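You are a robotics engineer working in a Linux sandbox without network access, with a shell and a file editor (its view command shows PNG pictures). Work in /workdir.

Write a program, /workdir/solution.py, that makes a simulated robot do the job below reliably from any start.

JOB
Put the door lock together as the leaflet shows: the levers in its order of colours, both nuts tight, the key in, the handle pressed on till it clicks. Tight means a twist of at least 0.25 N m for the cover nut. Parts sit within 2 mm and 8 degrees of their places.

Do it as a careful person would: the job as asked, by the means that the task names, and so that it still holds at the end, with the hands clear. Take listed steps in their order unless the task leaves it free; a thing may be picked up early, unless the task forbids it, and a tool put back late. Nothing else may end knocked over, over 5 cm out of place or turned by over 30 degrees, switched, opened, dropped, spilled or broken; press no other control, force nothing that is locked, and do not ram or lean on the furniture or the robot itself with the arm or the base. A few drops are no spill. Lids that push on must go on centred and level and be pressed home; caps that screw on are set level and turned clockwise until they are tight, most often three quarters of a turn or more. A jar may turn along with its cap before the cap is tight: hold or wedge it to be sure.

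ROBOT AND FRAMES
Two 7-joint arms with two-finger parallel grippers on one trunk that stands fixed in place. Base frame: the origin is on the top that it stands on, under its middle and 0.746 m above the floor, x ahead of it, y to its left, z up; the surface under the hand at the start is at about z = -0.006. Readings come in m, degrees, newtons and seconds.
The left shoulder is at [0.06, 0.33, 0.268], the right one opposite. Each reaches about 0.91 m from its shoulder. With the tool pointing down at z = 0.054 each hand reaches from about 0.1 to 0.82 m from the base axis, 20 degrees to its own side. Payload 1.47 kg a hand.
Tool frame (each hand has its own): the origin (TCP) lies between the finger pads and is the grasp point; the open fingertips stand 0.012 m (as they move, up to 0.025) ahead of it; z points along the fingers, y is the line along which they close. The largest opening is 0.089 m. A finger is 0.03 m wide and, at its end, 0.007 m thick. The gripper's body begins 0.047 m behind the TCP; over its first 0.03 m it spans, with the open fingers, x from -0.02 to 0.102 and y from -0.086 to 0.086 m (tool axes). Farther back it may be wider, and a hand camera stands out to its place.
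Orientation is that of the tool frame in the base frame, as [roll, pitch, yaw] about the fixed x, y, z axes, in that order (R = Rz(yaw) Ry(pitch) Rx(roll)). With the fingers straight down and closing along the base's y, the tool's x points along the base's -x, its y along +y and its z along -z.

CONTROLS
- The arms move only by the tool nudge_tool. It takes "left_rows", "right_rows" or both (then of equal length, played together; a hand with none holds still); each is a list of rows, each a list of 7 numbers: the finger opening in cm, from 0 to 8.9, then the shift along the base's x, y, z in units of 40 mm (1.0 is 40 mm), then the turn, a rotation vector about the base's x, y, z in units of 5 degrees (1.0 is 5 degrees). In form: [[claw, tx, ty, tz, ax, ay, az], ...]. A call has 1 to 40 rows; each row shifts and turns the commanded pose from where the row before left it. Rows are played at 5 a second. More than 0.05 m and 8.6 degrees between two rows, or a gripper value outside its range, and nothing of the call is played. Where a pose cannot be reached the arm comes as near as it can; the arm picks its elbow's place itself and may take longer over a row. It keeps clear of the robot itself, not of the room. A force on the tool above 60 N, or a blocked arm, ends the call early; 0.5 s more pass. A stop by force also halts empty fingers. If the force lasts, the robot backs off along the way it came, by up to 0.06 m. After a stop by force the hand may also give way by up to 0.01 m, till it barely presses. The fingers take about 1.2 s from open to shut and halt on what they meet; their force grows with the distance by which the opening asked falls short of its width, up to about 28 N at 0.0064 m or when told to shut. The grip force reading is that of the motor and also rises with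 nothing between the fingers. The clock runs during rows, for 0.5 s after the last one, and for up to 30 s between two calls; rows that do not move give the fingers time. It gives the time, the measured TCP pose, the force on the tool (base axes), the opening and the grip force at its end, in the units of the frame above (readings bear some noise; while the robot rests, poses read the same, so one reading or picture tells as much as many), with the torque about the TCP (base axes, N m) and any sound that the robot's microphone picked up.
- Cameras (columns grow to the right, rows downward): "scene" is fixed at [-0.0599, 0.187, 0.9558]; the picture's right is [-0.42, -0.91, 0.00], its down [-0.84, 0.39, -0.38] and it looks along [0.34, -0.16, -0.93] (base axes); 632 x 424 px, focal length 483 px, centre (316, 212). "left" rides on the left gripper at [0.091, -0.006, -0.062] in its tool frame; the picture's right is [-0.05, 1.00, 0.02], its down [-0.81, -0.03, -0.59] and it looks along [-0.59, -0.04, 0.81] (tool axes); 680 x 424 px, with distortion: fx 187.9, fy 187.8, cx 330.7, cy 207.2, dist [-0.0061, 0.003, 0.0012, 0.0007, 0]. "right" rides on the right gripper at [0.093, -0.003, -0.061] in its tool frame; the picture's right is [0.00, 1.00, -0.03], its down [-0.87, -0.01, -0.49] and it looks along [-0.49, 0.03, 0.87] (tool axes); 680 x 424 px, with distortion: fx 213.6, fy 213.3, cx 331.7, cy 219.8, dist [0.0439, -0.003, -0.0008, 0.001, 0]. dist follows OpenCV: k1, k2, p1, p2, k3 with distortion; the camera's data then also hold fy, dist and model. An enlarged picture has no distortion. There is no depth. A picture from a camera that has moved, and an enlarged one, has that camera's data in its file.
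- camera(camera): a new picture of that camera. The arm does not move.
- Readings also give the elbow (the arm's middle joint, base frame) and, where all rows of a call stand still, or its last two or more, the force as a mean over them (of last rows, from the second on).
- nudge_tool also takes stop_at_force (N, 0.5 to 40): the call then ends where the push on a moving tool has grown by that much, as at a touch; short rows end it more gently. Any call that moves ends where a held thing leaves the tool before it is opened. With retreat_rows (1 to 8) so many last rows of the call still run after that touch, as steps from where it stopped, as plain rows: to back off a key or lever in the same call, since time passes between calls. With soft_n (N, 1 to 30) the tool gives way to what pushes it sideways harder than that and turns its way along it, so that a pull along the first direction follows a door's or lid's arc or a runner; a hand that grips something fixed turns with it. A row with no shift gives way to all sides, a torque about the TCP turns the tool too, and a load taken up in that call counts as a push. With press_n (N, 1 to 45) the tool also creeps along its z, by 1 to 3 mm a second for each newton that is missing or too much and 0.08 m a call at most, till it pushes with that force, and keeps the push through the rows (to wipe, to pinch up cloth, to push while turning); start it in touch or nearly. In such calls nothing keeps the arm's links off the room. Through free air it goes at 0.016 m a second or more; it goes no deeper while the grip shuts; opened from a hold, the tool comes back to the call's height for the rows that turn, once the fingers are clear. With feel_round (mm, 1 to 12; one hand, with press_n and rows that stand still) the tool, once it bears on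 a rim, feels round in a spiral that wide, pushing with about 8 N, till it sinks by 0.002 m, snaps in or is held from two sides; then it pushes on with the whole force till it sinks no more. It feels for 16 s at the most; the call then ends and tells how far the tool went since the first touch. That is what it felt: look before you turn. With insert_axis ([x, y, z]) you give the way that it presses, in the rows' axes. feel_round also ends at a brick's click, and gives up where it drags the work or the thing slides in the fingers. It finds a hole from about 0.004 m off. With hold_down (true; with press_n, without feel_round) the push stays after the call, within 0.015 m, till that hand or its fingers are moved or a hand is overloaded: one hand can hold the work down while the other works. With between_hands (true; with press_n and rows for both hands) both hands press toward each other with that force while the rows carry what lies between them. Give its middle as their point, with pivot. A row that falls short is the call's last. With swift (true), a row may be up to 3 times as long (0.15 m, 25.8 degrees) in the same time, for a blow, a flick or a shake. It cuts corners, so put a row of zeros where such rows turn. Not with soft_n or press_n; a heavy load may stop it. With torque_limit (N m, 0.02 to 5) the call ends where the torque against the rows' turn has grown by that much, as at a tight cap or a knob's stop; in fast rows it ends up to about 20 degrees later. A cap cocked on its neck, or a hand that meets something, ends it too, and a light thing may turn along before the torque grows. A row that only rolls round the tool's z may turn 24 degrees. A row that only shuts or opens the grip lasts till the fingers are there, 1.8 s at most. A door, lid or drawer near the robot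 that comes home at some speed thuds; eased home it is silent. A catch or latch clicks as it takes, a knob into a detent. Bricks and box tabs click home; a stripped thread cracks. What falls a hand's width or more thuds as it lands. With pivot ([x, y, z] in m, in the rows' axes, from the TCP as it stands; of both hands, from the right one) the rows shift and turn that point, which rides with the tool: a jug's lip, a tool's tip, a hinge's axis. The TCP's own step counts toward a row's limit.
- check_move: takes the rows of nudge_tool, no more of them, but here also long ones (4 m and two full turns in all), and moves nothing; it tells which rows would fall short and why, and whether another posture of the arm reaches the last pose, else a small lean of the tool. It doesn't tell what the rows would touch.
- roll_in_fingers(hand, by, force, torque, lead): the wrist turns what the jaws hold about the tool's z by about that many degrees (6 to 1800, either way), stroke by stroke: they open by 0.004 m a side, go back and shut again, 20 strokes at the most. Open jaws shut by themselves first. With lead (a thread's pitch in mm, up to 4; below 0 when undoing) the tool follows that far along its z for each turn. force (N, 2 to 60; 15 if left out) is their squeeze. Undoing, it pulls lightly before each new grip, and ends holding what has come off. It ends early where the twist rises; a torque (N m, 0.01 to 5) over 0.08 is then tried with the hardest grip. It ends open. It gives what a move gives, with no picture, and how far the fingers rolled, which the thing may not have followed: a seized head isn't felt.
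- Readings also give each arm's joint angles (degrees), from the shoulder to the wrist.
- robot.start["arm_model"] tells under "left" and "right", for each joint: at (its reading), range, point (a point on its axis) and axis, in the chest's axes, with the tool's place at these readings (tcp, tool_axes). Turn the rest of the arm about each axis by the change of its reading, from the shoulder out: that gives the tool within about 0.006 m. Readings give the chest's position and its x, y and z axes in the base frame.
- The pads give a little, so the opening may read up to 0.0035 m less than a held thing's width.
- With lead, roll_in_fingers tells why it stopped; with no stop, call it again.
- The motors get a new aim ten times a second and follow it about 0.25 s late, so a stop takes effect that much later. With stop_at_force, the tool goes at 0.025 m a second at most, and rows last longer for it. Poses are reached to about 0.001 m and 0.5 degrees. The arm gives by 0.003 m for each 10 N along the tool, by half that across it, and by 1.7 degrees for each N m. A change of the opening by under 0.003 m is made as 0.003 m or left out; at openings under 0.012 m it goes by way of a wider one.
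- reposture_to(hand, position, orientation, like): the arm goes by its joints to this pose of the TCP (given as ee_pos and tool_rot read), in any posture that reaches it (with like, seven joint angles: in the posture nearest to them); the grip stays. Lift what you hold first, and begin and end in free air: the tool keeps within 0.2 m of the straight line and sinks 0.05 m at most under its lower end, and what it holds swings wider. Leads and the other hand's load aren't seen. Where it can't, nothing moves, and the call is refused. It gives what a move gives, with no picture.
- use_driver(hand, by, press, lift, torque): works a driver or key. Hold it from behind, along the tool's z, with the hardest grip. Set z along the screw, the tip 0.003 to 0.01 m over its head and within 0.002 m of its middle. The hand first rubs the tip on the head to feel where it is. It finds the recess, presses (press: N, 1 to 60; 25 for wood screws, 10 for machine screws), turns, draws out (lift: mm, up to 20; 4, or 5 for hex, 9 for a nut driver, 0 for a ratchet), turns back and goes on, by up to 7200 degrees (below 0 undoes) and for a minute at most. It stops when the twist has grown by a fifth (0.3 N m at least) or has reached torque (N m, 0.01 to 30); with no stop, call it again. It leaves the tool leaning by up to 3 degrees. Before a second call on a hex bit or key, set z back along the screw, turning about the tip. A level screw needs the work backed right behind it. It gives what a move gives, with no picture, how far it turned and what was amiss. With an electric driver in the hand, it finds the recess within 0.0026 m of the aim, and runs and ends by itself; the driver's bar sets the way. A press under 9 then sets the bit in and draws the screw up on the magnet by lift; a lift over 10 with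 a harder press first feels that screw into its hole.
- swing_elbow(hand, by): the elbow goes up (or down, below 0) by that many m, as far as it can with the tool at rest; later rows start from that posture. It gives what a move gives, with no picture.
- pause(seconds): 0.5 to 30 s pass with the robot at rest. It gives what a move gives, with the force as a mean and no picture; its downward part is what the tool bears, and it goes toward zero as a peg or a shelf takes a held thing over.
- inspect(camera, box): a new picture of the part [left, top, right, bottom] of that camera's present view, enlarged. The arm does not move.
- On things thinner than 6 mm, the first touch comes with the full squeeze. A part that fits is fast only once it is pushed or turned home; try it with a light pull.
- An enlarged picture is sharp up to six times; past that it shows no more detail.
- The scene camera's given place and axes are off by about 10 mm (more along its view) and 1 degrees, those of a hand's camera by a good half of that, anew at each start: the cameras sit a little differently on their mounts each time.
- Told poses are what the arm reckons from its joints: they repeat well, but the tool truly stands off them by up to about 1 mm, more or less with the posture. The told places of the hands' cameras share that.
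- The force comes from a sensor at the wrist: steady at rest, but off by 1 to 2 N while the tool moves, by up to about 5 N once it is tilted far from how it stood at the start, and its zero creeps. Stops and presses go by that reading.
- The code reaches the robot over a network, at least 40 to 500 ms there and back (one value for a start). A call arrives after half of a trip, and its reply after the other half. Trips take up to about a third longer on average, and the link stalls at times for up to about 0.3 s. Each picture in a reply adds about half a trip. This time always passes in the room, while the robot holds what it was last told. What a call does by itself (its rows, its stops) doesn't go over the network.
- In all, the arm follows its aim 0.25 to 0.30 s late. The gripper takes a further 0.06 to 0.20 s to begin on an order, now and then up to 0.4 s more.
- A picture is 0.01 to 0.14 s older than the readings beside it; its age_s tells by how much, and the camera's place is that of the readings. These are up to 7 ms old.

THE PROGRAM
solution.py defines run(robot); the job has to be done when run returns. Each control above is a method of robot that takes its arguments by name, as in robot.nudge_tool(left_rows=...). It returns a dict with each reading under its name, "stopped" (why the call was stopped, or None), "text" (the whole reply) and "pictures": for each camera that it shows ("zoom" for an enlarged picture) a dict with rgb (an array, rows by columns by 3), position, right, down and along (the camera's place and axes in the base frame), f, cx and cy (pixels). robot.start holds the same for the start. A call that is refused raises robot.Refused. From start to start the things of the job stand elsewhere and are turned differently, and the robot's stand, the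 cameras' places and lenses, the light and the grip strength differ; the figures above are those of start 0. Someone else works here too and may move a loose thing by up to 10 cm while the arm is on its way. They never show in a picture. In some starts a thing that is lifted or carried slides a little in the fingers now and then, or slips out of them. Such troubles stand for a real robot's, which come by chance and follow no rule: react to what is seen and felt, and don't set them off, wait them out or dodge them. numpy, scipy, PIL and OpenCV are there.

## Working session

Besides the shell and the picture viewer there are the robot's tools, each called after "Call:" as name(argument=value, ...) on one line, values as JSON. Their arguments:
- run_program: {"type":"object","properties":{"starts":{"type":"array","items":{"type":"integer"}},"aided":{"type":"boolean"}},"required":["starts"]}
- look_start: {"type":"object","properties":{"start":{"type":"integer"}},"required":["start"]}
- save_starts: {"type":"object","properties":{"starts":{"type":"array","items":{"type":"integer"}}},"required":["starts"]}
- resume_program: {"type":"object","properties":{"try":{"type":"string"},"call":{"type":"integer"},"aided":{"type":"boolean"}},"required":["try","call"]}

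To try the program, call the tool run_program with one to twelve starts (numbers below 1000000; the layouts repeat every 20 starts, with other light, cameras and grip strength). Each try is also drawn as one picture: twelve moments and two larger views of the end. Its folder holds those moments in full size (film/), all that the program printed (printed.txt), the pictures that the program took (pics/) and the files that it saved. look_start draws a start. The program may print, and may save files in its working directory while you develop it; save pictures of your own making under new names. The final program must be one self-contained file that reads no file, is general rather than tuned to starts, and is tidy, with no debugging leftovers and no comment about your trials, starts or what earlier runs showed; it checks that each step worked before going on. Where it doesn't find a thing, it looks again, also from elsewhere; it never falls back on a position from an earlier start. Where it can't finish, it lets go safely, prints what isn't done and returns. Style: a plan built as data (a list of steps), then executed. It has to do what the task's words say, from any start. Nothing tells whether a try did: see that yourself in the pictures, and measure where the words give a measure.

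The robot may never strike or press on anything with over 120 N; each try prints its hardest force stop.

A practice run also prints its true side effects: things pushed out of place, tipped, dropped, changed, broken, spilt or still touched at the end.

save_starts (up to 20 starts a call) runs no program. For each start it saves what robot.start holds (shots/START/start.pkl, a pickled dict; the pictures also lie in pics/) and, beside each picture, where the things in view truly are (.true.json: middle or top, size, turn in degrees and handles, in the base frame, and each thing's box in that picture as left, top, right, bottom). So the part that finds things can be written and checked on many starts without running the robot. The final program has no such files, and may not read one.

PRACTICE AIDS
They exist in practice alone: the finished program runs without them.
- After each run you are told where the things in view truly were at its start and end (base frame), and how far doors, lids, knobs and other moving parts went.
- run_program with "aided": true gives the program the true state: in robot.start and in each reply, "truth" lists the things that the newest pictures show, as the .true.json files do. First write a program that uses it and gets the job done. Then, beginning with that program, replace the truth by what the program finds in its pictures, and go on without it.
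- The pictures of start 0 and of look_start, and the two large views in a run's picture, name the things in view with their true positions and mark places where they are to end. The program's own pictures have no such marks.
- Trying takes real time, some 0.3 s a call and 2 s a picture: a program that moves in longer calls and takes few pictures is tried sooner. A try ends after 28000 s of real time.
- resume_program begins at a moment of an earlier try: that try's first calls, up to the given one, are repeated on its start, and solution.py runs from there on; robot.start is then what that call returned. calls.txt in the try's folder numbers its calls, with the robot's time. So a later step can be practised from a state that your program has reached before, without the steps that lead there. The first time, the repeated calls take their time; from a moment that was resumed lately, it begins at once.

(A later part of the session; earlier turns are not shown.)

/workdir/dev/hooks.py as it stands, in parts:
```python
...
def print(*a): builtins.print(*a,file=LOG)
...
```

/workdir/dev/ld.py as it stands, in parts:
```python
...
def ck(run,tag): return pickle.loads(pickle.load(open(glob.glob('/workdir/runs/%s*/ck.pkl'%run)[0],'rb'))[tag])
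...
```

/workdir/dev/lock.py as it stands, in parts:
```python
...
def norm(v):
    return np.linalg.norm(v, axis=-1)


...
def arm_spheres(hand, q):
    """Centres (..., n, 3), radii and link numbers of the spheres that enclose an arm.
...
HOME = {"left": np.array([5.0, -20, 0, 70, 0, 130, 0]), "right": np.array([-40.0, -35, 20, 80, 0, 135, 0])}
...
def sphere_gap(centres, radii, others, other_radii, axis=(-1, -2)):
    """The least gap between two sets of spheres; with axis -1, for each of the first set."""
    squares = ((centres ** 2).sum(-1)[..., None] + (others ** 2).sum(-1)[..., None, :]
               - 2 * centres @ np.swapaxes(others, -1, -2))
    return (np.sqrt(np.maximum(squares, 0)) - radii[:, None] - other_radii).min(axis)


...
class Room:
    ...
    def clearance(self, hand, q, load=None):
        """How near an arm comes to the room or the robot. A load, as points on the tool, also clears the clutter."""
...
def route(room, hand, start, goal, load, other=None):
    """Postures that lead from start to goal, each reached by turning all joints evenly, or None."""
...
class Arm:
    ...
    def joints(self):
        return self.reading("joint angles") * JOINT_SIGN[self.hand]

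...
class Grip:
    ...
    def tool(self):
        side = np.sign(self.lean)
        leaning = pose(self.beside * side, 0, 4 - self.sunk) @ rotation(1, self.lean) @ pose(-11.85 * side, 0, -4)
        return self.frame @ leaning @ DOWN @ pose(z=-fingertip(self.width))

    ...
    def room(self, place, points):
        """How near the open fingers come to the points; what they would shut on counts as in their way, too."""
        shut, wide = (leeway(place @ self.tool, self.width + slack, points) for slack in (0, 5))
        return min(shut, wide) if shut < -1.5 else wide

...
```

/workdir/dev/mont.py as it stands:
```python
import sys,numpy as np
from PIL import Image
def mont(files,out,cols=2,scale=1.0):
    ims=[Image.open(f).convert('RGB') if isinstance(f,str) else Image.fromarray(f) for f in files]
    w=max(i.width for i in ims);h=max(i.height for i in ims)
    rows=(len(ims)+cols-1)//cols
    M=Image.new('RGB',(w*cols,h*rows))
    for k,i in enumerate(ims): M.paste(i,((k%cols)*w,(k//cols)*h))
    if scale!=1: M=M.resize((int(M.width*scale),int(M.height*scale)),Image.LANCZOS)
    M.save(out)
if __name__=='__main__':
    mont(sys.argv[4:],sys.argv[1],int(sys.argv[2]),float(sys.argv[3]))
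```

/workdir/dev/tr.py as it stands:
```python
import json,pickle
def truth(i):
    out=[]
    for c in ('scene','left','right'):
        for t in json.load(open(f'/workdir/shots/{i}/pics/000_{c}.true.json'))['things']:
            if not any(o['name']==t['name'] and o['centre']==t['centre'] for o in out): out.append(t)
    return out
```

```bash
cd /workdir; cat src/70_*.py src/71_*.py
```

```text
# ---------------------------------------------------------------- choosing a grip

WRIST_COSTS = {1: 0, -1: 16}
DETOUR_COST = 40
NO_WAY = np.inf, None, None


def cheapest(options):
    return min(options, key=lambda option: option[0], default=NO_WAY)


def hindrance(bench, part, place, grip, points):
    """The cost of a grip that has little room among the points or over the table, or is like one that was tried."""
    tool, room = place @ grip.tool, grip.room(place, points)
    if grip.sunk:
        room = min(room, leeway(grip.tool, grip.width + 8, part.shape.surface()))
    likeness = sum((tool[:3, 1] @ tried[:3, 1]) ** 2 for tried in part.tried if norm((tool - tried)[:3, 3]) < 30)
    return (3 * np.exp(-room / 2) + 30 * max(-room, 0) * max(-room, 1)
            + 30 * max(bench.room.table - 0.5 - grip.lowest(place), 0) + 60 * abs(tool[2, 1]) + 10 * likeness ** 2)


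def approach(bench, arm, part, place, grip, wrist=1):
    """The cheapest way for an arm to hold a part at a place: cost, the part's pose, and the posture over it.

    The hand comes from above, and the camera should see part and case.
    """
    poses = [T for T in part.alike(place) if tilt_of(T @ grip.frame) < 70 and grip.lowest(T) > bench.room.table - 3]
    if not poses:
        return NO_WAY
    things = bench.surroundings(part)
    points, options = things.surface(), []
    case = apply(pose(z=-30) @ bench.case.place, bench.case.shape.sample(100))
    for T in poses:
        low, sample = T @ grip.tool, apply(T, part.shape.sample(20))
        high = pose(z=bench.room.table + HOVER + 5 - sample[:, 2].min()) @ low
        cost, q = bench.room.best_posture(arm.hand, high, low, wrist)
        if cost < np.inf:
            eye = (low @ arm.mount)[:3, 3]
            cost += hindrance(bench, part, T, grip, points) + 10 * things.hides(sample, eye, 20).mean()
            options.append((cost + 250 * max(part.shape.moved(T).hides(case, eye).mean() - 0.8, 0), T, q))
    return cheapest(options)


def to_seat(bench, arm, part, grip, wrist=1):
    """The approach to a part's seat."""
    seat = pose(z=part.drop) @ bench.case.place @ part.seat
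    cost, place, q = NO_WAY if grip.spare else approach(bench, arm, part, seat, grip, wrist)
    if cost < np.inf and grip.sunk and grip.room(place, bench.surroundings(part).surface()) < 1:
        return NO_WAY
    return cost, place, q


def to_vacancy(bench, arm, part, grip, wrist=1):
    """The approach to a vacant place where a part can be gripped anew, if possible away from where it was."""
    def option(place):
        cost, T, q = approach(bench, arm, part, place, grip, wrist)
        near = norm(apply(place, part.shape.middle)[:2] - bench.expected(part)) < 20
        return cost + DETOUR_COST * (1 + 10 * near), T, q

    return cheapest(map(option, bench.vacancies(part, grip)))


def onward(bench, arm, part, grip, wrist=1):
    """What it costs to get a held part on: to its seat, into the other hand, or else to a vacant place."""
    cost = 0 if grip.spare and any(part.takeovers(grip)) else to_seat(bench, arm, part, grip, wrist)[0]
    return cost if cost < DETOUR_COST else min(cost, to_vacancy(bench, arm, part, grip, wrist)[0])


def shortlist(bench, part, options):
    """The most promising of many grips."""
    points = bench.surroundings(part).surface()
    points = points[bench.beside(part, points) < 60]
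    return sorted(options, key=lambda grip: grip.cost + hindrance(bench, part, part.place, grip, points))[:16]


def choose(bench, part):
    """The arm and the grip that suit both where the part lies and where it goes; the tool leans only if it must."""
    best = NO_WAY
    improvised = shortlist(bench, part, part.improvised_grips()) if part.fallen and bench.socket(part) is None else []
    for wrist, grip, arm in itertools.product(WRIST_COSTS, part.leaning_grips + improvised, bench.arms):
        penalty = WRIST_COSTS[wrist] + grip.cost + DETOUR_COST * grip.spare
        if penalty < best[0]:
            cost, place, q = approach(bench, arm, part, part.place, grip, wrist)
            if penalty + cost < best[0]:
                best = cheapest([best, (penalty + cost + onward(bench, arm, part, grip, q[5]), arm, grip, place, q)])
    if best[0] == np.inf:
        part.lost = True
        raise Setback(f"no hand can bring the {part.name} to its seat")
    return best[1:]


# ---------------------------------------------------------------- measuring from close by

def measure(arm, name, shape, guess, slack, spread, **options):
    view = arm.look(apply(guess, shape.sample(200)), 1.25)
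    found = match(shape, guess, [view], slack, spread, **options)
    if found.score < FOUND:
        raise Setback(f"the {name} is not where it should be")
    return found.pose


def screens(bench, arm, part, place):
    """What may hide a part at a place from an arm's camera, in the part's frame."""
    shape = bench.surroundings(part)
    if arm.part:
        shape += arm.part.shape.moved(arm.tool @ arm.held)
    return shape.weighted(0).moved(inv(place))


def measure_loose(bench, arm, part, spread=6):
    """Looks where a thing lies; if it is not there, it counts as lost."""
    guess = part.place if part.grips else pose(*part.place[:2, 3], bench.room.table, yaw_of(part.place))
    shape = Shape(bench.look_of(part).edges, part.shape.solids) + screens(bench, arm, part, guess)
    slack = 2.5, 2.5, 0.05 if part.coiled else 0.7, part.wobble, part.wobble, 2.5
    turn = np.degrees(spread / norm(shape.sample(50) - shape.middle).max()) if part.period else 0
    part.lost = True
    bench.note(part, measure(arm, part.name, shape, guess, slack, (spread, spread, 0, 0, 0, min(turn, 12)),
                             sure=0.72 if part.grips else 0.5))


def measure_socketed(bench, arm, part, socket):
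    """Looks how a part stands in a socket, where it can only lean and turn."""
    part.place[:3, 3], part.lost = socket[:3, 3], True
    shape = part.shape + screens(bench, arm, part, part.place)
    bench.note(part, measure(arm, part.name, shape, part.place, (0.6, 0.6, 0.4, 3, 3, 4), (0, 0, 0, 5, 5, 8),
                             frame=pose(*socket[:3, 3])))


def measure_waiting(bench, arm, part, spread):
    """Looks where a part is to be taken from."""
    if bench.berthed(part, part.place):
        measure_loose(bench, arm, bench.stand)
    if bench.socket(part) is None:
        measure_loose(bench, arm, part, spread)
    else:
        measure_socketed(bench, arm, part, bench.socket(part))


def fit_held(bench, arm, views, search):
    """Adds a view, in the tool's frame, and gives the held part's pose there that fits them all, if any.

    Only a shaft's tip tells how it has swung. A spring's coils may show anywhere along it, and tell nothing that way.
    """
    part, frame = arm.part, arm.held @ arm.hold.frame
    view = arm.look(apply(arm.tool @ arm.held, part.shape.sample(200)), 1.3)
    hiding = view.screens + bench.surroundings(part).weighted(0)
    views.append(replace(view, camera=arm.mount, screens=hiding.moved(inv(view.tool))))
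    shape, slack = part.shape.stressed(2, 5 if part.socketed else 1), (1.5, 3 if part.coiled else 0.3, 0.5, 0.5, 1.5, 1)
    found = match(shape, arm.held, views, slack, search * np.array([4, 0, 0, 0, 8, 6]), frame, 3)
    offset = inv(frame) @ found.pose @ arm.hold.frame
    offset[1, 3] *= not part.coiled
    return None if found.seen and found.score < FOUND else frame @ offset @ inv(arm.hold.frame)


def measure_held(bench, arm, free=True):
    """Looks how the part sits in the fingers. In free air, what seems a slide has to show on another background too."""
    part, views, aim = arm.part, [], arm.aim
    if not arm.holding:
        raise Setback(f"the {part.name} is not in the fingers")
    held = fit_held(bench, arm, views, free or not part.socketed)
    if free and (held is None or norm(apply(held - arm.held, part.shape.sample(50))).max() > 1.2):
        arm.move(pose(z=15) @ aim)
        held = fit_held(bench, arm, views, True)
        arm.move(aim)
    if held is None:
        put_back(arm)
        raise Setback(f"the {part.name} sits askew in the fingers")
    arm.held = held


def measure_fitted(bench, arm, part, guess, slack=(1.5, 1.5, 0.3), spread=(0,) * 6):
    """Looks how a part sits in the case; its pose is in the case's frame."""
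    guess = bench.case.place @ guess
    shape = part.shape + screens(bench, arm, part, guess)
    return inv(bench.case.place) @ measure(arm, part.name, shape, guess, (*slack, part.wobble, part.wobble, 3), spread)


def measure_mate(bench, arm, part):
    """How far the part that another goes onto is off its own seat; while it is hidden, the last look at it holds."""
    if not part.mate:
        return pose()
    mate = bench.parts[part.mate]
    with contextlib.suppress(Setback):
        mate.fitted = measure_fitted(bench, arm, mate, mate.fitted)
    return mate.fitted @ inv(mate.nearest(mate.seat, mate.fitted))


# ---------------------------------------------------------------- handling the parts

def lift(arm, tare):
    """Lifts the held part clear, also of an arm's base, unless something that it is caught in comes up with it."""
    part, start = arm.part, arm.aim
    way = min(from_base(apply(start @ arm.held, part.shape.sample(200))), key=norm)
    aside = unit(way) * max(BASE_ROOM - norm(way), 0)
    arm.move(pose(*aside, 6) @ start, pose(*aside, 45) @ start, step=8)
    if arm.weigh() - tare > part.weight + 0.8:
        arm.creep(start, 5, 3)
        release(arm)
        raise Setback(f"the {part.name} is caught")
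    arm.rise()


def release(arm):
    """Opens the fingers and draws them back; the part counts as lost until it has been seen again."""
    part = arm.part
    part.place, part.lost, arm.part = arm.tool @ arm.held, True, None
    arm.grip(min(max(arm.hold.width, arm.gap) + 5, WIDE_OPEN))
    arm.rise()


def put_back(arm):
    """Sets the held part down in the place that is kept for it."""
    posture, tool = arm.source
    arm.rise()
    arm.travel(posture)
    if not arm.creep(pose(z=12) @ tool, 5, 5):
        arm.creep(pose(z=-1) @ tool, 3)
    release(arm)


def close_on(arm, part, grip, held):
    """Shuts the fingers; tells whether they hold the part."""
    arm.grip(grip.width - 3 if part.coiled else 0)
    arm.part, arm.hold, arm.held, arm.offers = part, grip, held, 0
    return arm.holding and arm.gap < grip.width + 3


def grasp(bench, part):
    """Takes hold of a part, and straightens it if it is in a socket; gives the arm and what it weighed before."""
    arm, grip, part.place, q = choose(bench, part)
    arm.travel(q)
    arm.calibrate()
    measure_waiting(bench, arm, part, 6)
    things = bench.surroundings(part)
    hemmed_in = part.fallen and grip.room(part.place, things.surface()) < 1
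    points = (things + part.shape.moved(part.place)).surface()
    arm.grip(max(grip.width + np.arange(3, 6 if hemmed_in else 12, 2),
                 key=lambda gap: gap / 5 + min(leeway(part.place @ grip.tool, gap, points), 3)))
    (below, above), part.tried = part.span(grip), (*part.tried, part.place @ grip.tool)
    if arm.creep(part.place @ grip.raised(above + 15), 6, 5):
        raise Setback(f"the hand met something over the {part.name}")
    measure_waiting(bench, arm, part, 3)
    tool, tare, part.disturbed = part.place @ grip.tool, arm.weigh(), True
    if not arm.creep(part.place @ grip.raised(above + 3), 5, 4):
        if below < 1.4 and tilt_of(part.place @ grip.frame) < 3 and bench.beside(bench.case, tool[:3, 3]) > 0:
            arm.move(tool, pose(z=-3) @ tool, step=0.6, stop_at_force=3)
        else:
            arm.creep(tool, 5, 3)
    tool, shortfall = skirting(tool), (arm.tool - tool)[2, 3]
    if shortfall > 2.5:
        part.lost = len(part.tried) > 1
        part.hemmed_in = bench.case.lost = hemmed_in
        raise Setback(f"the fingers met something beside the {part.name}")
    if not close_on(arm, part, grip, inv(pose(z=shortfall) @ tool) @ part.place):
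        release(arm)
        part.hemmed_in = bench.case.lost = hemmed_in
        raise Setback(f"the fingers missed the {part.name}")
    if bench.socket(part) is not None:
        arm.move(pose(z=1.5) @ bench.socket(part) @ inv(arm.held), turn=3)
    arm.source = q, arm.aim
    return arm, tare


def pick(bench, part):
    if part.hemmed_in:
        drag(bench, part)
    arm, tare = grasp(bench, part)
    lift(arm, tare)
    measure_held(bench, arm)
    return arm


def entrance(bench, arm, part, seat):
    """The pose in which a part starts on its way in, by the case and by the part that it goes onto."""
    measure_loose(bench, arm, bench.case)
    T = measure_mate(bench, arm, part) @ pose(z=part.entry - seat[2, 3]) @ seat
    return bench.case.place @ pose(*T[:2, 3], part.entry, yaw_of(T))


def offer(bench, arm, part):
    """Brings the held part just over its entry; gives its seat in the case's frame."""
    cost, place, q = to_seat(bench, arm, part, arm.hold, arm.joints[5])
    detour, vacancy, posture = to_vacancy(bench, arm, part, arm.hold, arm.joints[5]) if cost > DETOUR_COST else NO_WAY
    if detour < cost:
        arm.source = posture, vacancy @ inv(arm.held)
    arm.offers += 1
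    if detour < cost or cost == np.inf or arm.offers > 3:
        put_back(arm)
        raise Setback(f"the {part.name} has to be gripped anew")
    seat = inv(pose(z=part.drop) @ bench.case.place) @ place
    arm.travel(q)
    for height in (15, 3):
        measure_held(bench, arm)
        arm.move(pose(z=height) @ entrance(bench, arm, part, seat) @ inv(arm.held))
    return seat


def lead_in(bench, arm, part, seat):
    """Lowers the held part into its seat, feeling round for it if it bears on a rim."""
    def height():
        return (inv(bench.case.place @ seat) @ arm.tool @ arm.held)[2, 3] - part.drop

    arm.clicked = arm.other.clicked = False
    tare = arm.weigh()
    if arm.lower(height() + 2) and height() > 3.5:
        measure_held(bench, arm, free=False)
        if tilt_of(arm.tool @ arm.held) < 2.5:
            arm.press(5, feel_round=3)
            measure_held(bench, arm, free=False)
        if height() > 3:
            arm.lift_off()
            lift(arm, tare - part.weight)
            raise Setback(f"the {part.name} does not go in")
    if not arm.holding:
        raise Setback(f"the {part.name} is not in the fingers")


def square_up(bench, arm, seat):
    """Turns the held part, and what it is keyed to, to the heading of its seat."""
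    place = arm.aim @ arm.held
    turn = yaw_of(inv(place) @ bench.case.place @ seat)
    if abs(turn) > 1.5:
        arm.move(pose(z=0.5) @ place @ pose(yaw=turn) @ inv(arm.held), turn=2)


def let_go(bench, arm, part, seat):
    """Opens the fingers, and looks whether the part stays in its seat."""
    release(arm)
    try:
        part.fitted = seat
        measure_loose(bench, arm, bench.case)
        if part.socketed:
            measure_socketed(bench, arm, part, bench.case.place @ seat)
        else:
            bench.note(part, bench.case.place @ measure_fitted(bench, arm, part, seat, spread=(3, 3, 0, 0, 0, 8)))
    finally:
        part.fitted, bench.case.lost = None, False
    if not bench.accept(part):
        raise Setback(f"the {part.name} does not sit right")
    if not part.period:
        measure_mate(bench, arm, part)


def set_in(bench, part):
    """Brings a part to its seat, from wherever it is by now."""
    arm = next((arm for arm in bench.arms if arm.part is part), None)
    for thing in (bench.case, bench.stand, part):
        if thing.lost:
            bench.seek(thing)
    if arm or not bench.accept(part):
        arm = arm or pick(bench, part)
        if arm.hold.spare:
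            arm = hand_over(bench, arm)
        seat = offer(bench, arm, part)
        lead_in(bench, arm, part, seat)
        if part.mate and part.period:
            square_up(bench, arm, seat)
        let_go(bench, arm, part, seat)


def straighten(bench, part):
    """Stands a part upright if it leans in its socket."""
    for _ in range(2):
        set_in(bench, part)
        if tilt_of(part.fitted) > 2:
            seat, part.fitted = part.nearest(part.seat, part.fitted), None
            arm, _ = grasp(bench, part)
            arm.lower(4, 2, 0.6)
            let_go(bench, arm, part, seat)
# ---------------------------------------------------------------- working with shut fingertips

def touch(bench, part, pushes):
    """Brings shut fingertips down on a part; the nearer arm is the stiffer. Gives the arm and the pose aimed at."""
    anchor, place = (part, part.place) if part.fitted is None else (bench.case, bench.case.place @ part.seat)
    options = []
    for arm, push in itertools.product(bench.arms, pushes):
        cost, T, q = approach(bench, arm, part, place, push)
        options.append((cost + push.cost + (norm(place[:3, 3] - SHOULDER[arm.hand]) / 250) ** 2, q, arm, T, push))
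    cost, q, arm, T, push = cheapest(options)
    if cost == np.inf:
        raise Setback(f"no hand gets to the {part.name}")
    tool = inv(anchor.place) @ T @ push.tool
    arm.travel(q)
    arm.calibrate()
    arm.grip(40)
    arm.move(pose(z=40) @ anchor.place @ tool)
    measure_loose(bench, arm, anchor)
    arm.grip(0)
    if arm.creep(pose(z=14) @ anchor.place @ tool, 6, 5) or not arm.lower(18, 3):
        part.fitted, part.lost = None, True
        raise Setback(f"the {part.name} is not under the fingers")
    return arm, anchor.place @ tool


def slides(part, things, tool):
    """The level moves that a part and the shut fingers on it can make without running into things."""
    def free(move):
        return things.holds(apply(move, lifted)).mean() < 0.01 and leeway(move @ tool, 0, points) > least

    middle, points = pose(*apply(part.place, part.shape.middle)), things.surface()
    lifted, least = apply(pose(z=1.5) @ part.place, part.shape.surface()), min(leeway(tool, 0, points) - 0.5, 0)
    for way, turn in itertools.product(disc(1, n=12), (0, -1.5, 1.5)):
        moves = (middle @ pose(*way * length, 0, turn * length) @ inv(middle) for length in range(4, 41, 4))
        yield from itertools.takewhile(free, moves)


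def drag(bench, part):
    """Draws a part that is hemmed in to where there is more room to grip it."""
    def promise(move):
        room = max((leeway(move @ there, gap, points) for there, gap in options), default=0)
        return min(room, 3) - norm((move @ tool - tool)[:3, 3]) / 40

    part.hemmed_in = False
    arm, tool = touch(bench, part, shortlist(bench, part, part.improvised_pushes()))
    things, improvised = bench.surroundings(part), sorted(part.improvised_grips(), key=lambda grip: grip.cost)
    options = [(part.place @ grip.tool, grip.width + 5) for grip in improvised[:300:2]]
    points = things.surface()[::2]
    points = points[bench.beside(part, points) < 90]
    move = max(slides(part, things, tool), key=promise, default=pose())
    part.lost = bench.case.lost = True
    arm.press(5, 4, move @ arm.aim, step=2, turn=3)
    arm.rise()
    bench.seek(bench.case)
    bench.seek(part)


def tuck_in(bench, spring):
    """Pushes the spring down into its pocket, where the fingers that brought it have no room."""
    set_in(bench, spring)
    arm, home = touch(bench, spring, grips((0, 0, SPRING_RADIUS * bench.size), 0, 90))
    for force in (6, 12):
        if arm.tool[2, 3] > home[2, 3] + 0.8:
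            arm.press(force, 8)
    seated = arm.tool[2, 3] < home[2, 3] + 2
    arm.rise()
    spring.fitted, spring.lost = spring.seat if seated else None, not seated
    if not seated:
        raise Setback("the spring does not go down")


def press_home(bench, handle):
    """Presses the handle down till it clicks: from the top of its bend toward its socket, and rocking lest it jam."""
    for force in (27, 38, 48):
        set_in(bench, handle)
        if not any(arm.clicked for arm in bench.arms):
            arm, _ = touch(bench, handle, grips((1.5, 0, HANDLE_TOP * bench.size), 0, 0, 180))
            ways = (bench.case.place[:3, :3] @ apply(pose(0.27, 0, -1, 40 * k), (k / 200, 0, 0)) for k in range(32))
            arm.push_till_click(way * min(3 * k, force) for k, way in enumerate(ways, 2))
            arm.rise()
    if not any(arm.clicked for arm in bench.arms):
        raise Setback("the handle does not click")
```

```bash
cd /workdir; cat src/80_*.py; cat dev/ld.py; cat dev/sum.sh; cat dev/full.py
```

```text
# ---------------------------------------------------------------- the plan

@dataclass
class Step:
    text: str
    action: callable
    part: str = None


def stand_clear(bench):
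    for arm in sorted(bench.arms, key=lambda arm: -norm(arm.joints - HOME[arm.hand])):
        arm.park()


PLAN = [
    Step("find the case", find_case),
    Step("read the leaflet", read_leaflet),
    Step("find the parts", find_parts),
    Step("put the latch bolt in", set_in, "latch bolt"),
    Step("put the follower in", set_in, "follower"),
    Step("put the spring in", set_in, "spring"),
    Step("tuck the spring down", tuck_in, "spring"),
    Step("put the dead bolt in", set_in, "dead bolt"),
    *(Step(f"put the {lever} in", set_in, lever) for lever in LEVERS),
    Step("put the spacer on", set_in, "spacer"),
    Step("put the cover on", set_in, "cover"),
    Step("put the first nut on", set_in, "first nut"),
    Step("tighten the first nut", tighten, "first nut"),
    Step("put the second nut on", set_in, "second nut"),
    Step("tighten the second nut", tighten, "second nut"),
    Step("put the key in", set_in, "key"),
    Step("stand the key upright", straighten, "key"),
    Step("put the spindle in", set_in, "spindle"),
    Step("put the rose on", set_in, "rose"),
    Step("put the handle on", set_in, "handle"),
    Step("press the handle home", press_home, "handle"),
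    Step("bring the hands clear", stand_clear),
]
ATTEMPTS = 16


def back_off(bench):
    """Lifts the hands after a setback; a part that has left the fingers counts as lost below them."""
    for arm in bench.arms:
        with contextlib.suppress(Setback):
            if arm.part and not arm.holding:
                release(arm)
            arm.rise()


def persist(bench, step):
    """Does a step, trying afresh after each setback."""
    for _ in range(ATTEMPTS):
        try:
            return step.action(bench, bench.parts[step.part]) if step.part else step.action(bench)
        except Setback as setback:
            print(f"Setback: {setback}.")
            back_off(bench)
    raise Defeat(f"{ATTEMPTS} attempts to {step.text} failed")


def give_up(bench):
    for arm in bench.arms:
        with contextlib.suppress(Setback):
            if arm.part:
                put_back(arm)
    back_off(bench)
    with contextlib.suppress(Setback):
        stand_clear(bench)


def execute(bench, plan):
    for k, step in enumerate(plan):
        try:
            persist(bench, step)
        except Defeat as defeat:
            give_up(bench)
            print(f"Stopped: {defeat}. Not done: {', '.join(step.text for step in plan[k:])}.")
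            return
    print("The lock is together.")


def run(robot):
    execute(Bench(robot), PLAN)
from lock import *
import pickle,glob,time
from mont import mont
np.set_printoptions(precision=2,suppress=True,linewidth=170)
def unpack(d):
    v=View(np.ascontiguousarray(cv2.imdecode(d['jpg'],1)[...,::-1]),d['camera'],d['focal'],d['centre'],draw_fingers(d['gap']).weighted(0).moved(d['tool']),d['tool']);v.d=d;return v
def load(n,s=None):
    f=glob.glob('/workdir/runs/%03d_start%s/views.pkl'%(n,s or '*'))[0]; return pickle.load(open(f,'rb'))
def draw(shape,T,v,k=1,gam=1,im=None):
    if im is None: im=cv2.resize((255*(v.rgb/255.)**gam).astype(np.uint8),None,fx=k,fy=k,interpolation=cv2.INTER_CUBIC)
    P=Probes(*probe(shape,T,v,1))
    if len(P.points):
        b=P.nearest(np.zeros(len(P.points)),1.6*(.1+.5*P.pixel))[1]
        for u,x in zip(v.project(apply(T,P.points)),b): cv2.circle(im,tuple(np.rint(((u+.5)*k-.5)*8).astype(int)),6,(0,255,0) if x>.5 else (255,0,0),-1,cv2.LINE_AA,3)
    return im
from tr import truth
def survey(s):
    f=sorted(glob.glob('/workdir/runs/00[679]_start%d/views.pkl'%s))[-1];D=pickle.load(open(f,'rb'))
    V=[unpack(d) for d in D['views']];T=truth(s%20)
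    for d in D['views']:
        for t in d['truth'] or []:
            if not any(o['name']==t['name'] for o in T): T.append(t)
    TT={}
    for d in D['views'][::-1]+[D]:
        for t in d['truth'] or []:
            n=t['name']
            if n in TT and n=='cover nut' and norm(np.subtract(TT[n]['centre'],t['centre']))>.01: n+=' 2'
            TT.setdefault(n,t)
    return V,TT
def rectv(v,F,xr,yr,k=3,gam=.7):
    xs=np.arange(xr[0],xr[1],1/k);ys=np.arange(yr[1],yr[0],-1/k)
    P=np.stack([*np.meshgrid(xs,ys),np.zeros((len(ys),len(xs)))],-1)
    return np.uint8(255*(cv2.remap(v.rgb,v.project(apply(F,P)).astype(np.float32),None,cv2.INTER_CUBIC)/255)**gam)
def tpose(t,z=None): return pose(t['centre'][0]*1000,t['centre'][1]*1000,t['foot_top_z'][0]*1000 if z is None else z,t['yaw'])
def show(D,ids,out='a.png',cols=3,scale=1,gam=.7,plain=False):
    ims=[]
    for i in ids:
        F=D['fits'][i];v=unpack(D['views'][F['views'][-1]])
        im=draw(Shape() if plain else Shape(F['shape'].edges.astype(float),F['shape'].solids).scaled(F['fit'].size),F['fit'].pose,v,1,gam)
        cv2.putText(im,'%d %s %.2f'%(i,F['name'],F['fit'].score),(4,20),0,.7,(0,255,255),2);ims.append(im)
    mont(ims,out,cols,scale)
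def showv(D,ids,out='a.png',cols=3,scale=1,gam=.7):
    ims=[]
    for i in ids:
        im=np.uint8(255*(unpack(D['views'][i]).rgb/255)**gam);cv2.putText(im,'v%d'%i,(4,20),0,.7,(0,255,255),2);ims.append(im)
    mont(ims,out,cols,scale)
def ck(run,tag): return pickle.loads(pickle.load(open(glob.glob('/workdir/runs/%s*/ck.pkl'%run)[0],'rb'))[tag])
def showm(L,out='a.png',cols=3,scale=.75,gam=.7):
    """L: (run,start,view) -> best fit in that view"""
    ims=[];cache={}
    for r,s,n in L:
        if (r,s) not in cache: cache.clear();cache[r,s]=load(r,s)
        D=cache[r,s];v=unpack(D['views'][n]);Fs=[F for F in D['fits'] if F['views'][-1]==n]
        F=max(Fs,key=lambda F:F['fit'].score) if Fs else None
        im=draw(Shape(F['shape'].edges.astype(float),F['shape'].solids).scaled(F['fit'].size),F['fit'].pose,v,1,gam) if F else np.uint8(255*(v.rgb/255)**gam)
        cv2.putText(im,'%d:%d %s'%(s,n,'%s %.2f'%(F['name'],F['fit'].score) if F else ''),(4,20),0,.7,(0,255,255),2);ims.append(im)
    mont(ims,out,cols,scale)
def bench_at(run,tag):
    C=ck(run,tag);b=C['bench'];new=list_parts(b.size)
    for n,p in new.items():
        for f in ('place','fitted','lost','colour','disturbed','tried','home','hemmed_in'):
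            if hasattr(b.parts[n],f): setattr(p,f,getattr(b.parts[n],f))
    b.parts=new;return b
def fmt(P,R,n=6): return ' '.join('%.2f(%d,%d,%d t%d)'%(f.score,*apply(f.pose,P.shape.middle),tilt_of(f.pose)) for f in R[:n])
#!/bin/bash
# sum.sh RUN: setbacks, sounds, slips per start
for d in /workdir/runs/$1*; do echo "--- $(basename $d)"; awk '/^== /{tag=$0; sub(/ cpu.*/,"",tag)} /Trying|Setback|LOOSE|EXAMINED|MEETING|CHOOSE|DROP|together|Stopped|heard|left the tool|feel_round|REFUSED|GAVE/{if(tag!=last){print tag; last=tag}; l=$0; if(l==prev){n++} else {print substr(l,1,'${2:-170}')}; prev=l}' $d/log.txt; done
import sys; sys.path.insert(0,'/workdir/dev')
import hooks
import lock as K
hooks.STATE['echo']=False
def run(robot):
    try: K.run(robot)
    finally: hooks.save(truth=robot.start.get('truth'))
```

```bash
cd /workdir/dev; export OMP_NUM_THREADS=1; cat > t70.py <<'E'
from ld import *
C=ck('065_start158','set_in second nut');b=C['bench']
print(C.keys())
for a in b.arms:
    print(a.hand,a.joints,norm(a.joints-HOME[a.hand]),a.tool[:3,3],'clear',b.room.clearance(a.hand,a.joints[None],a.load), 'gap other',sphere_gap(*arm_spheres(a.hand,a.joints)[:2],*a.other.spheres), 'home gap other',sphere_gap(*arm_spheres(a.hand,HOME[a.hand])[:2],*a.other.spheres))
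    t=time.time();r=route(b.room,a.hand,a.joints,HOME[a.hand],a.load,a.other.spheres);print('route',None if r is None else len(r),time.time()-t)
    t=time.time();r=route(b.room,a.hand,a.joints,HOME[a.hand],a.load);print('route w/o other',None if r is None else len(r),time.time()-t)
E
python t70.py; grep -n "" ../runs/065_start158/log.txt | sed -n '/== tighten first/,$p' | cut -c1-220 | (head -20; echo ...; tail -40)
```

```text
dict_keys(['bench', 'N'])
left [-40.7  28.3 -11.2 104.2 -16.4  93.1  67. ] 108.7935200276193 [232.6 -13.9 118.4] clear [-73.72] gap other 24.175863236669528 home gap other 60.37025267806894
route 1 0.0036377906799316406
route w/o other 1 0.0025415420532226562
right [ 36.5  -1.4  35.5 134.    1.3  46.9 -45. ] 141.1586341673792 [191.12  77.52 139.33] clear [42.37] gap other 24.175863236669528 home gap other 149.54918738481487
route None 1.168050765991211
route w/o other 3 0.12546157836914062
677:== tighten first nut call 535 cpu 282
678:   #536 t1125 l nudge [296.7 350.2 593.8] g0.0 F [ 0.2  0.6 -0.3]  
679:   #537 t1126 r nudge [191.3  77.8 125.7] g32.8 F [0.6 0.3 0.7]  
680:   #538 t1129 r repos [191.7  77.9 139.4] g32.8 F [ 0.5 -0.1  0.5] [ 65.  -1.   7. 134.   0.  47. -44.] cl42  
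681:      fit193 v193 case: 0.69 seen 522 [-0.73 -1.49  0.13 -0.02  0.02  0.09] 0.1s 
682:      fit194 v194 first nut: 0.75 seen 169 [-0.01  0.    0.09 -0.04  0.01 -0.07] 0.0s 
683:   #541 t1132 r nudge [190.1  78.6  90.3] g32.8 F [0.6 0.1 0.8]  
684:      fit195 v195 case: 0.66 seen 497 [ 0.31 -0.13 -0.36 -0.    0.01 -0.02] 0.1s 
685:      fit196 v196 first nut: 0.79 seen 168 [-0.05  0.11  0.   -0.11  0.05 -0.08] 0.0s 
686:   #544 t1135 r nudge [190.   78.2  64. ] g32.8 F [0.6 0.1 1. ]  
687:   #545 t1137 l repos [233.9 -14.6 125.3] g0.0 F [-0.1 -0.2 -1.2] [-42.  28. -10. 103. -17.  95.  68.] cl99  
688:   #546 t1139 l nudge [214.9  -5.7  58.9] g0.0 F [-0.3 -0.3 -1. ]  
689:   #547 t1142 l nudge [215.4  -5.5  47.6] g0.0 F [-0.4  0.1 -0.2] {'stop_at_force': 4} stopped in row 10 (left hand) TOUCH
690:   #548 t1145 l nudge [215.7  -5.8  47.5] g0.0 F [-2.7  6.7 24. ] {'press_n': 25, 'insert_axis': [0, 0, -1], 'hold_down': True} 
691:      fit197 v197 case: 0.65 seen 469 [ 0.5   0.25 -0.94 -0.01 -0.03 -0.13] 0.1s 
692:      fit198 v198 first nut: 0.79 seen 165 [-0.02  0.04 -0.2  -0.04  0.08 -0.1 ] 0.0s 
693:   #551 t1148 r nudge [190.1  77.6  63.3] g32.8 F [0.7 0.3 0.8]  
694:   #552 t1150 r nudge [189.8  76.5  63.2] g22.6 F [-0.2 -2.4  1.3]  
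695:   #553 t1152 r nudge [190.7  77.   62.9] g22.6 F [ 1.7 -2.1  0.8] {'torque_limit': 0.25} 
696:   #554 t1154 r nudge [190.1  77.8  63.9] g32.8 F [0.5 0.1 0.6]  
...
819:   #677 t1379 l nudge [214.3  -5.4  54.3] g0.0 F [-0.5 -0.4 -0.9]  
820:   #678 t1380 l nudge [214.4  -5.6  69.5] g0.0 F [-0.5 -0.3 -0.9]  
821:   #679 t1382 l nudge [232.6 -13.9 118.4] g0.0 F [-0.4 -0.2 -0.8]  
822:   #680 t1384 r nudge [191.2  77.3 139.4] g32.8 F [0.4 0.1 0.6]  
823:      fit211 v211 case: 0.64 seen 550 [-0.33  0.69 -0.02 -0.   -0.02 -0.18] 0.1s 
824:== set_in second nut call 681 cpu 292
825:   choose left [ 0.  0. 12.  0.  0.  0.] lean 0 w 22.6 cost 0  room 20.0 at [408. 316.   1.   0.   0. -90.] v212 1s
826:PRINT Setback: the right arm finds no free way.
827:   #682 t1389 l nudge [232.5 -14.  143. ] g0.0 F [-0.5 -0.6 -1. ]  
828:   choose left [ 0.  0. 12.  0.  0.  0.] lean 0 w 22.6 cost 0  room 20.0 at [408. 316.   1.   0.   0. -90.] v212 1s
829:PRINT Setback: the right arm finds no free way.
830:   choose left [ 0.  0. 12.  0.  0.  0.] lean 0 w 22.6 cost 0  room 20.0 at [408. 316.   1.   0.   0. -90.] v212 1s
831:PRINT Setback: the right arm finds no free way.
832:   choose left [ 0.  0. 12.  0.  0.  0.] lean 0 w 22.6 cost 0  room 20.0 at [408. 316.   1.   0.   0. -90.] v212 1s
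833:PRINT Setback: the right arm finds no free way.
834:   choose left [ 0.  0. 12.  0.  0.  0.] lean 0 w 22.6 cost 0  room 20.0 at [408. 316.   1.   0.   0. -90.] v212 1s
835:PRINT Setback: the right arm finds no free way.
836:   choose left [ 0.  0. 12.  0.  0.  0.] lean 0 w 22.6 cost 0  room 20.0 at [408. 316.   1.   0.   0. -90.] v212 1s
837:PRINT Setback: the right arm finds no free way.
838:   choose left [ 0.  0. 12.  0.  0.  0.] lean 0 w 22.6 cost 0  room 20.0 at [408. 316.   1.   0.   0. -90.] v212 1s
839:PRINT Setback: the right arm finds no free way.
840:   choose left [ 0.  0. 12.  0.  0.  0.] lean 0 w 22.6 cost 0  room 20.0 at [408. 316.   1.   0.   0. -90.] v212 1s
841:PRINT Setback: the right arm finds no free way.
842:   choose left [ 0.  0. 12.  0.  0.  0.] lean 0 w 22.6 cost 0  room 20.0 at [408. 316.   1.   0.   0. -90.] v212 1s
843:PRINT Setback: the right arm finds no free way.
844:   choose left [ 0.  0. 12.  0.  0.  0.] lean 0 w 22.6 cost 0  room 20.0 at [408. 316.   1.   0.   0. -90.] v212 1s
845:PRINT Setback: the right arm finds no free way.
846:   choose left [ 0.  0. 12.  0.  0.  0.] lean 0 w 22.6 cost 0  room 20.0 at [408. 316.   1.   0.   0. -90.] v212 1s
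847:PRINT Setback: the right arm finds no free way.
848:   choose left [ 0.  0. 12.  0.  0.  0.] lean 0 w 22.6 cost 0  room 20.0 at [408. 316.   1.   0.   0. -90.] v212 1s
849:PRINT Setback: the right arm finds no free way.
850:   choose left [ 0.  0. 12.  0.  0.  0.] lean 0 w 22.6 cost 0  room 20.0 at [408. 316.   1.   0.   0. -90.] v212 1s
851:PRINT Setback: the right arm finds no free way.
852:   choose left [ 0.  0. 12.  0.  0.  0.] lean 0 w 22.6 cost 0  room 20.0 at [408. 316.   1.   0.   0. -90.] v212 1s
853:PRINT Setback: the right arm finds no free way.
854:   choose left [ 0.  0. 12.  0.  0.  0.] lean 0 w 22.6 cost 0  room 20.0 at [408. 316.   1.   0.   0. -90.] v212 1s
855:PRINT Setback: the right arm finds no free way.
856:   choose left [ 0.  0. 12.  0.  0.  0.] lean 0 w 22.6 cost 0  room 20.0 at [408. 316.   1.   0.   0. -90.] v212 1s
857:PRINT Setback: the right arm finds no free way.
858:PRINT Stopped: 16 attempts to put the second nut on failed. Not done: put the second nut on, tighten the second nut, put the key in, stand the key upright, put the spindle in, put the rose on, put the handle on, pres
```

```bash
cd /workdir; cat src/72_*.py
```

```text
# ---------------------------------------------------------------- working with both hands

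MEETING = 320.0, 0.0, 190.0
STAND_OFF = 70.0


@dataclass
class Stance:
    """An arm at work: its tool's pose, the posture from which it comes in, and the room that it takes."""
    arm: Arm
    tool: np.ndarray
    outside: np.ndarray
    strain: float
    spheres: tuple


def stances(bench, arm, tools, up=50, back=25, roll=0):
    """The stances for those of the tool poses that the arm can come to, from so far up and back, and roll in."""
    for tool in tools:
        strain, outside = bench.room.best_posture(arm.hand, pose(z=up) @ tool @ pose(z=-back), tool)
        if strain < np.inf:
            rolls = np.outer(np.arange(0, roll + 1, 30) - roll / 2, np.eye(7)[6])
            sweep = nearest_posture(arm.hand, tool, outside) + rolls
            centres, radii, links = arm_spheres(arm.hand, sweep)
            spheres = centres[:, links < 8].reshape(-1, 3), np.tile(radii[links < 8], len(sweep))
            yield Stance(arm, tool, outside, strain + bench.room.strain(arm.hand, sweep).mean(), spheres)


def teams(ones, others):
    """The pairs of stances that keep clear of each other, each with its cost."""
    for one, other in itertools.product(ones, others):
        gap = sphere_gap(*one.spheres, *other.spheres)
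        if gap > 12:
            yield one.strain + other.strain + 30 * np.exp(-gap / 20), one, other


def choose_meeting(bench, arm):
    """The cheapest way to pass the held part to the other hand: cost, the two stances, and the new grip."""
    best, other = NO_WAY, arm.other
    for grip in arm.part.takeovers(arm.hold.as_held(arm.held)):
        cost = grip.cost + onward(bench, other, arm.part, grip) if grip.cost + 10 < best[0] else np.inf
        if cost < best[0]:
            given, taken = (pose(*-grip.frame[:3, 3]) @ tool for tool in (inv(arm.held), grip.tool))
            turn, _ = Rotation.align_vectors(SHOULDER[other.hand] - SHOULDER[arm.hand], (given - taken)[:3, 2])
            for yaw, roll in itertools.product((-30, 0, 30), range(0, 360, 30)):
                T = pose(*MEETING, yaw) @ rotation(1, roll) @ twist((0, 0, 0, *turn.as_rotvec(degrees=True)))
                for strain, giver, taker in teams(stances(bench, arm, [T @ given], 0, STAND_OFF),
                                                  stances(bench, other, [T @ taken], 0, STAND_OFF)):
                    best = cheapest([best, (cost + strain, (giver, taker), grip)])
    return best


def take_over(arm, grip):
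    """Looks at the part in the other hand while coming closer, and takes it; then the empty hand draws back."""
    giver, idle, views = arm.other, arm, []
    part, place = giver.part, giver.tool @ giver.held
    try:
        for back in (STAND_OFF, 30, 12):
            if arm.creep(place @ grip.tool @ pose(z=-back), 6, 5):
                raise Setback("the hands have met")
            views.append(arm.look(apply(place, part.shape.sample(200)), 1.3))
        place = match(part.shape, place, views, (1, 1, 1, 0.5, 0.5, 0.5), reach=3).pose
        arm.creep(place @ grip.tool @ pose(z=0.5), 5, 3)
        if not close_on(arm, part, grip, inv(arm.tool) @ place):
            raise Setback(f"the fingers missed the {part.name}")
        idle = giver
    finally:
        idle.part = None
        idle.grip((grip if idle is arm else giver.hold).width + 10)
        idle.move(idle.aim @ pose(z=-20), idle.aim @ pose(z=-STAND_OFF), step=10)


def hand_over(bench, arm):
    """Passes a part from a spare grip to the other hand, if there is a way; gives the arm that then holds it."""
    arm.offers += 1
    cost, team, grip = choose_meeting(bench, arm) if arm.offers < 3 else NO_WAY
    if cost == np.inf:
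        return arm
    (giver, taker), other = team, arm.other
    arm.travel(giver.outside)
    other.calibrate()
    other.grip(grip.width + 10)
    arm.move(giver.tool)
    measure_held(bench, arm)
    other.go(taker.outside)
    take_over(other, grip)
    for way in (to_seat, to_vacancy):
        cost, place, q = way(bench, other, other.part, grip)
        if cost < np.inf:
            other.source = q, place @ inv(other.held)
    return other
```

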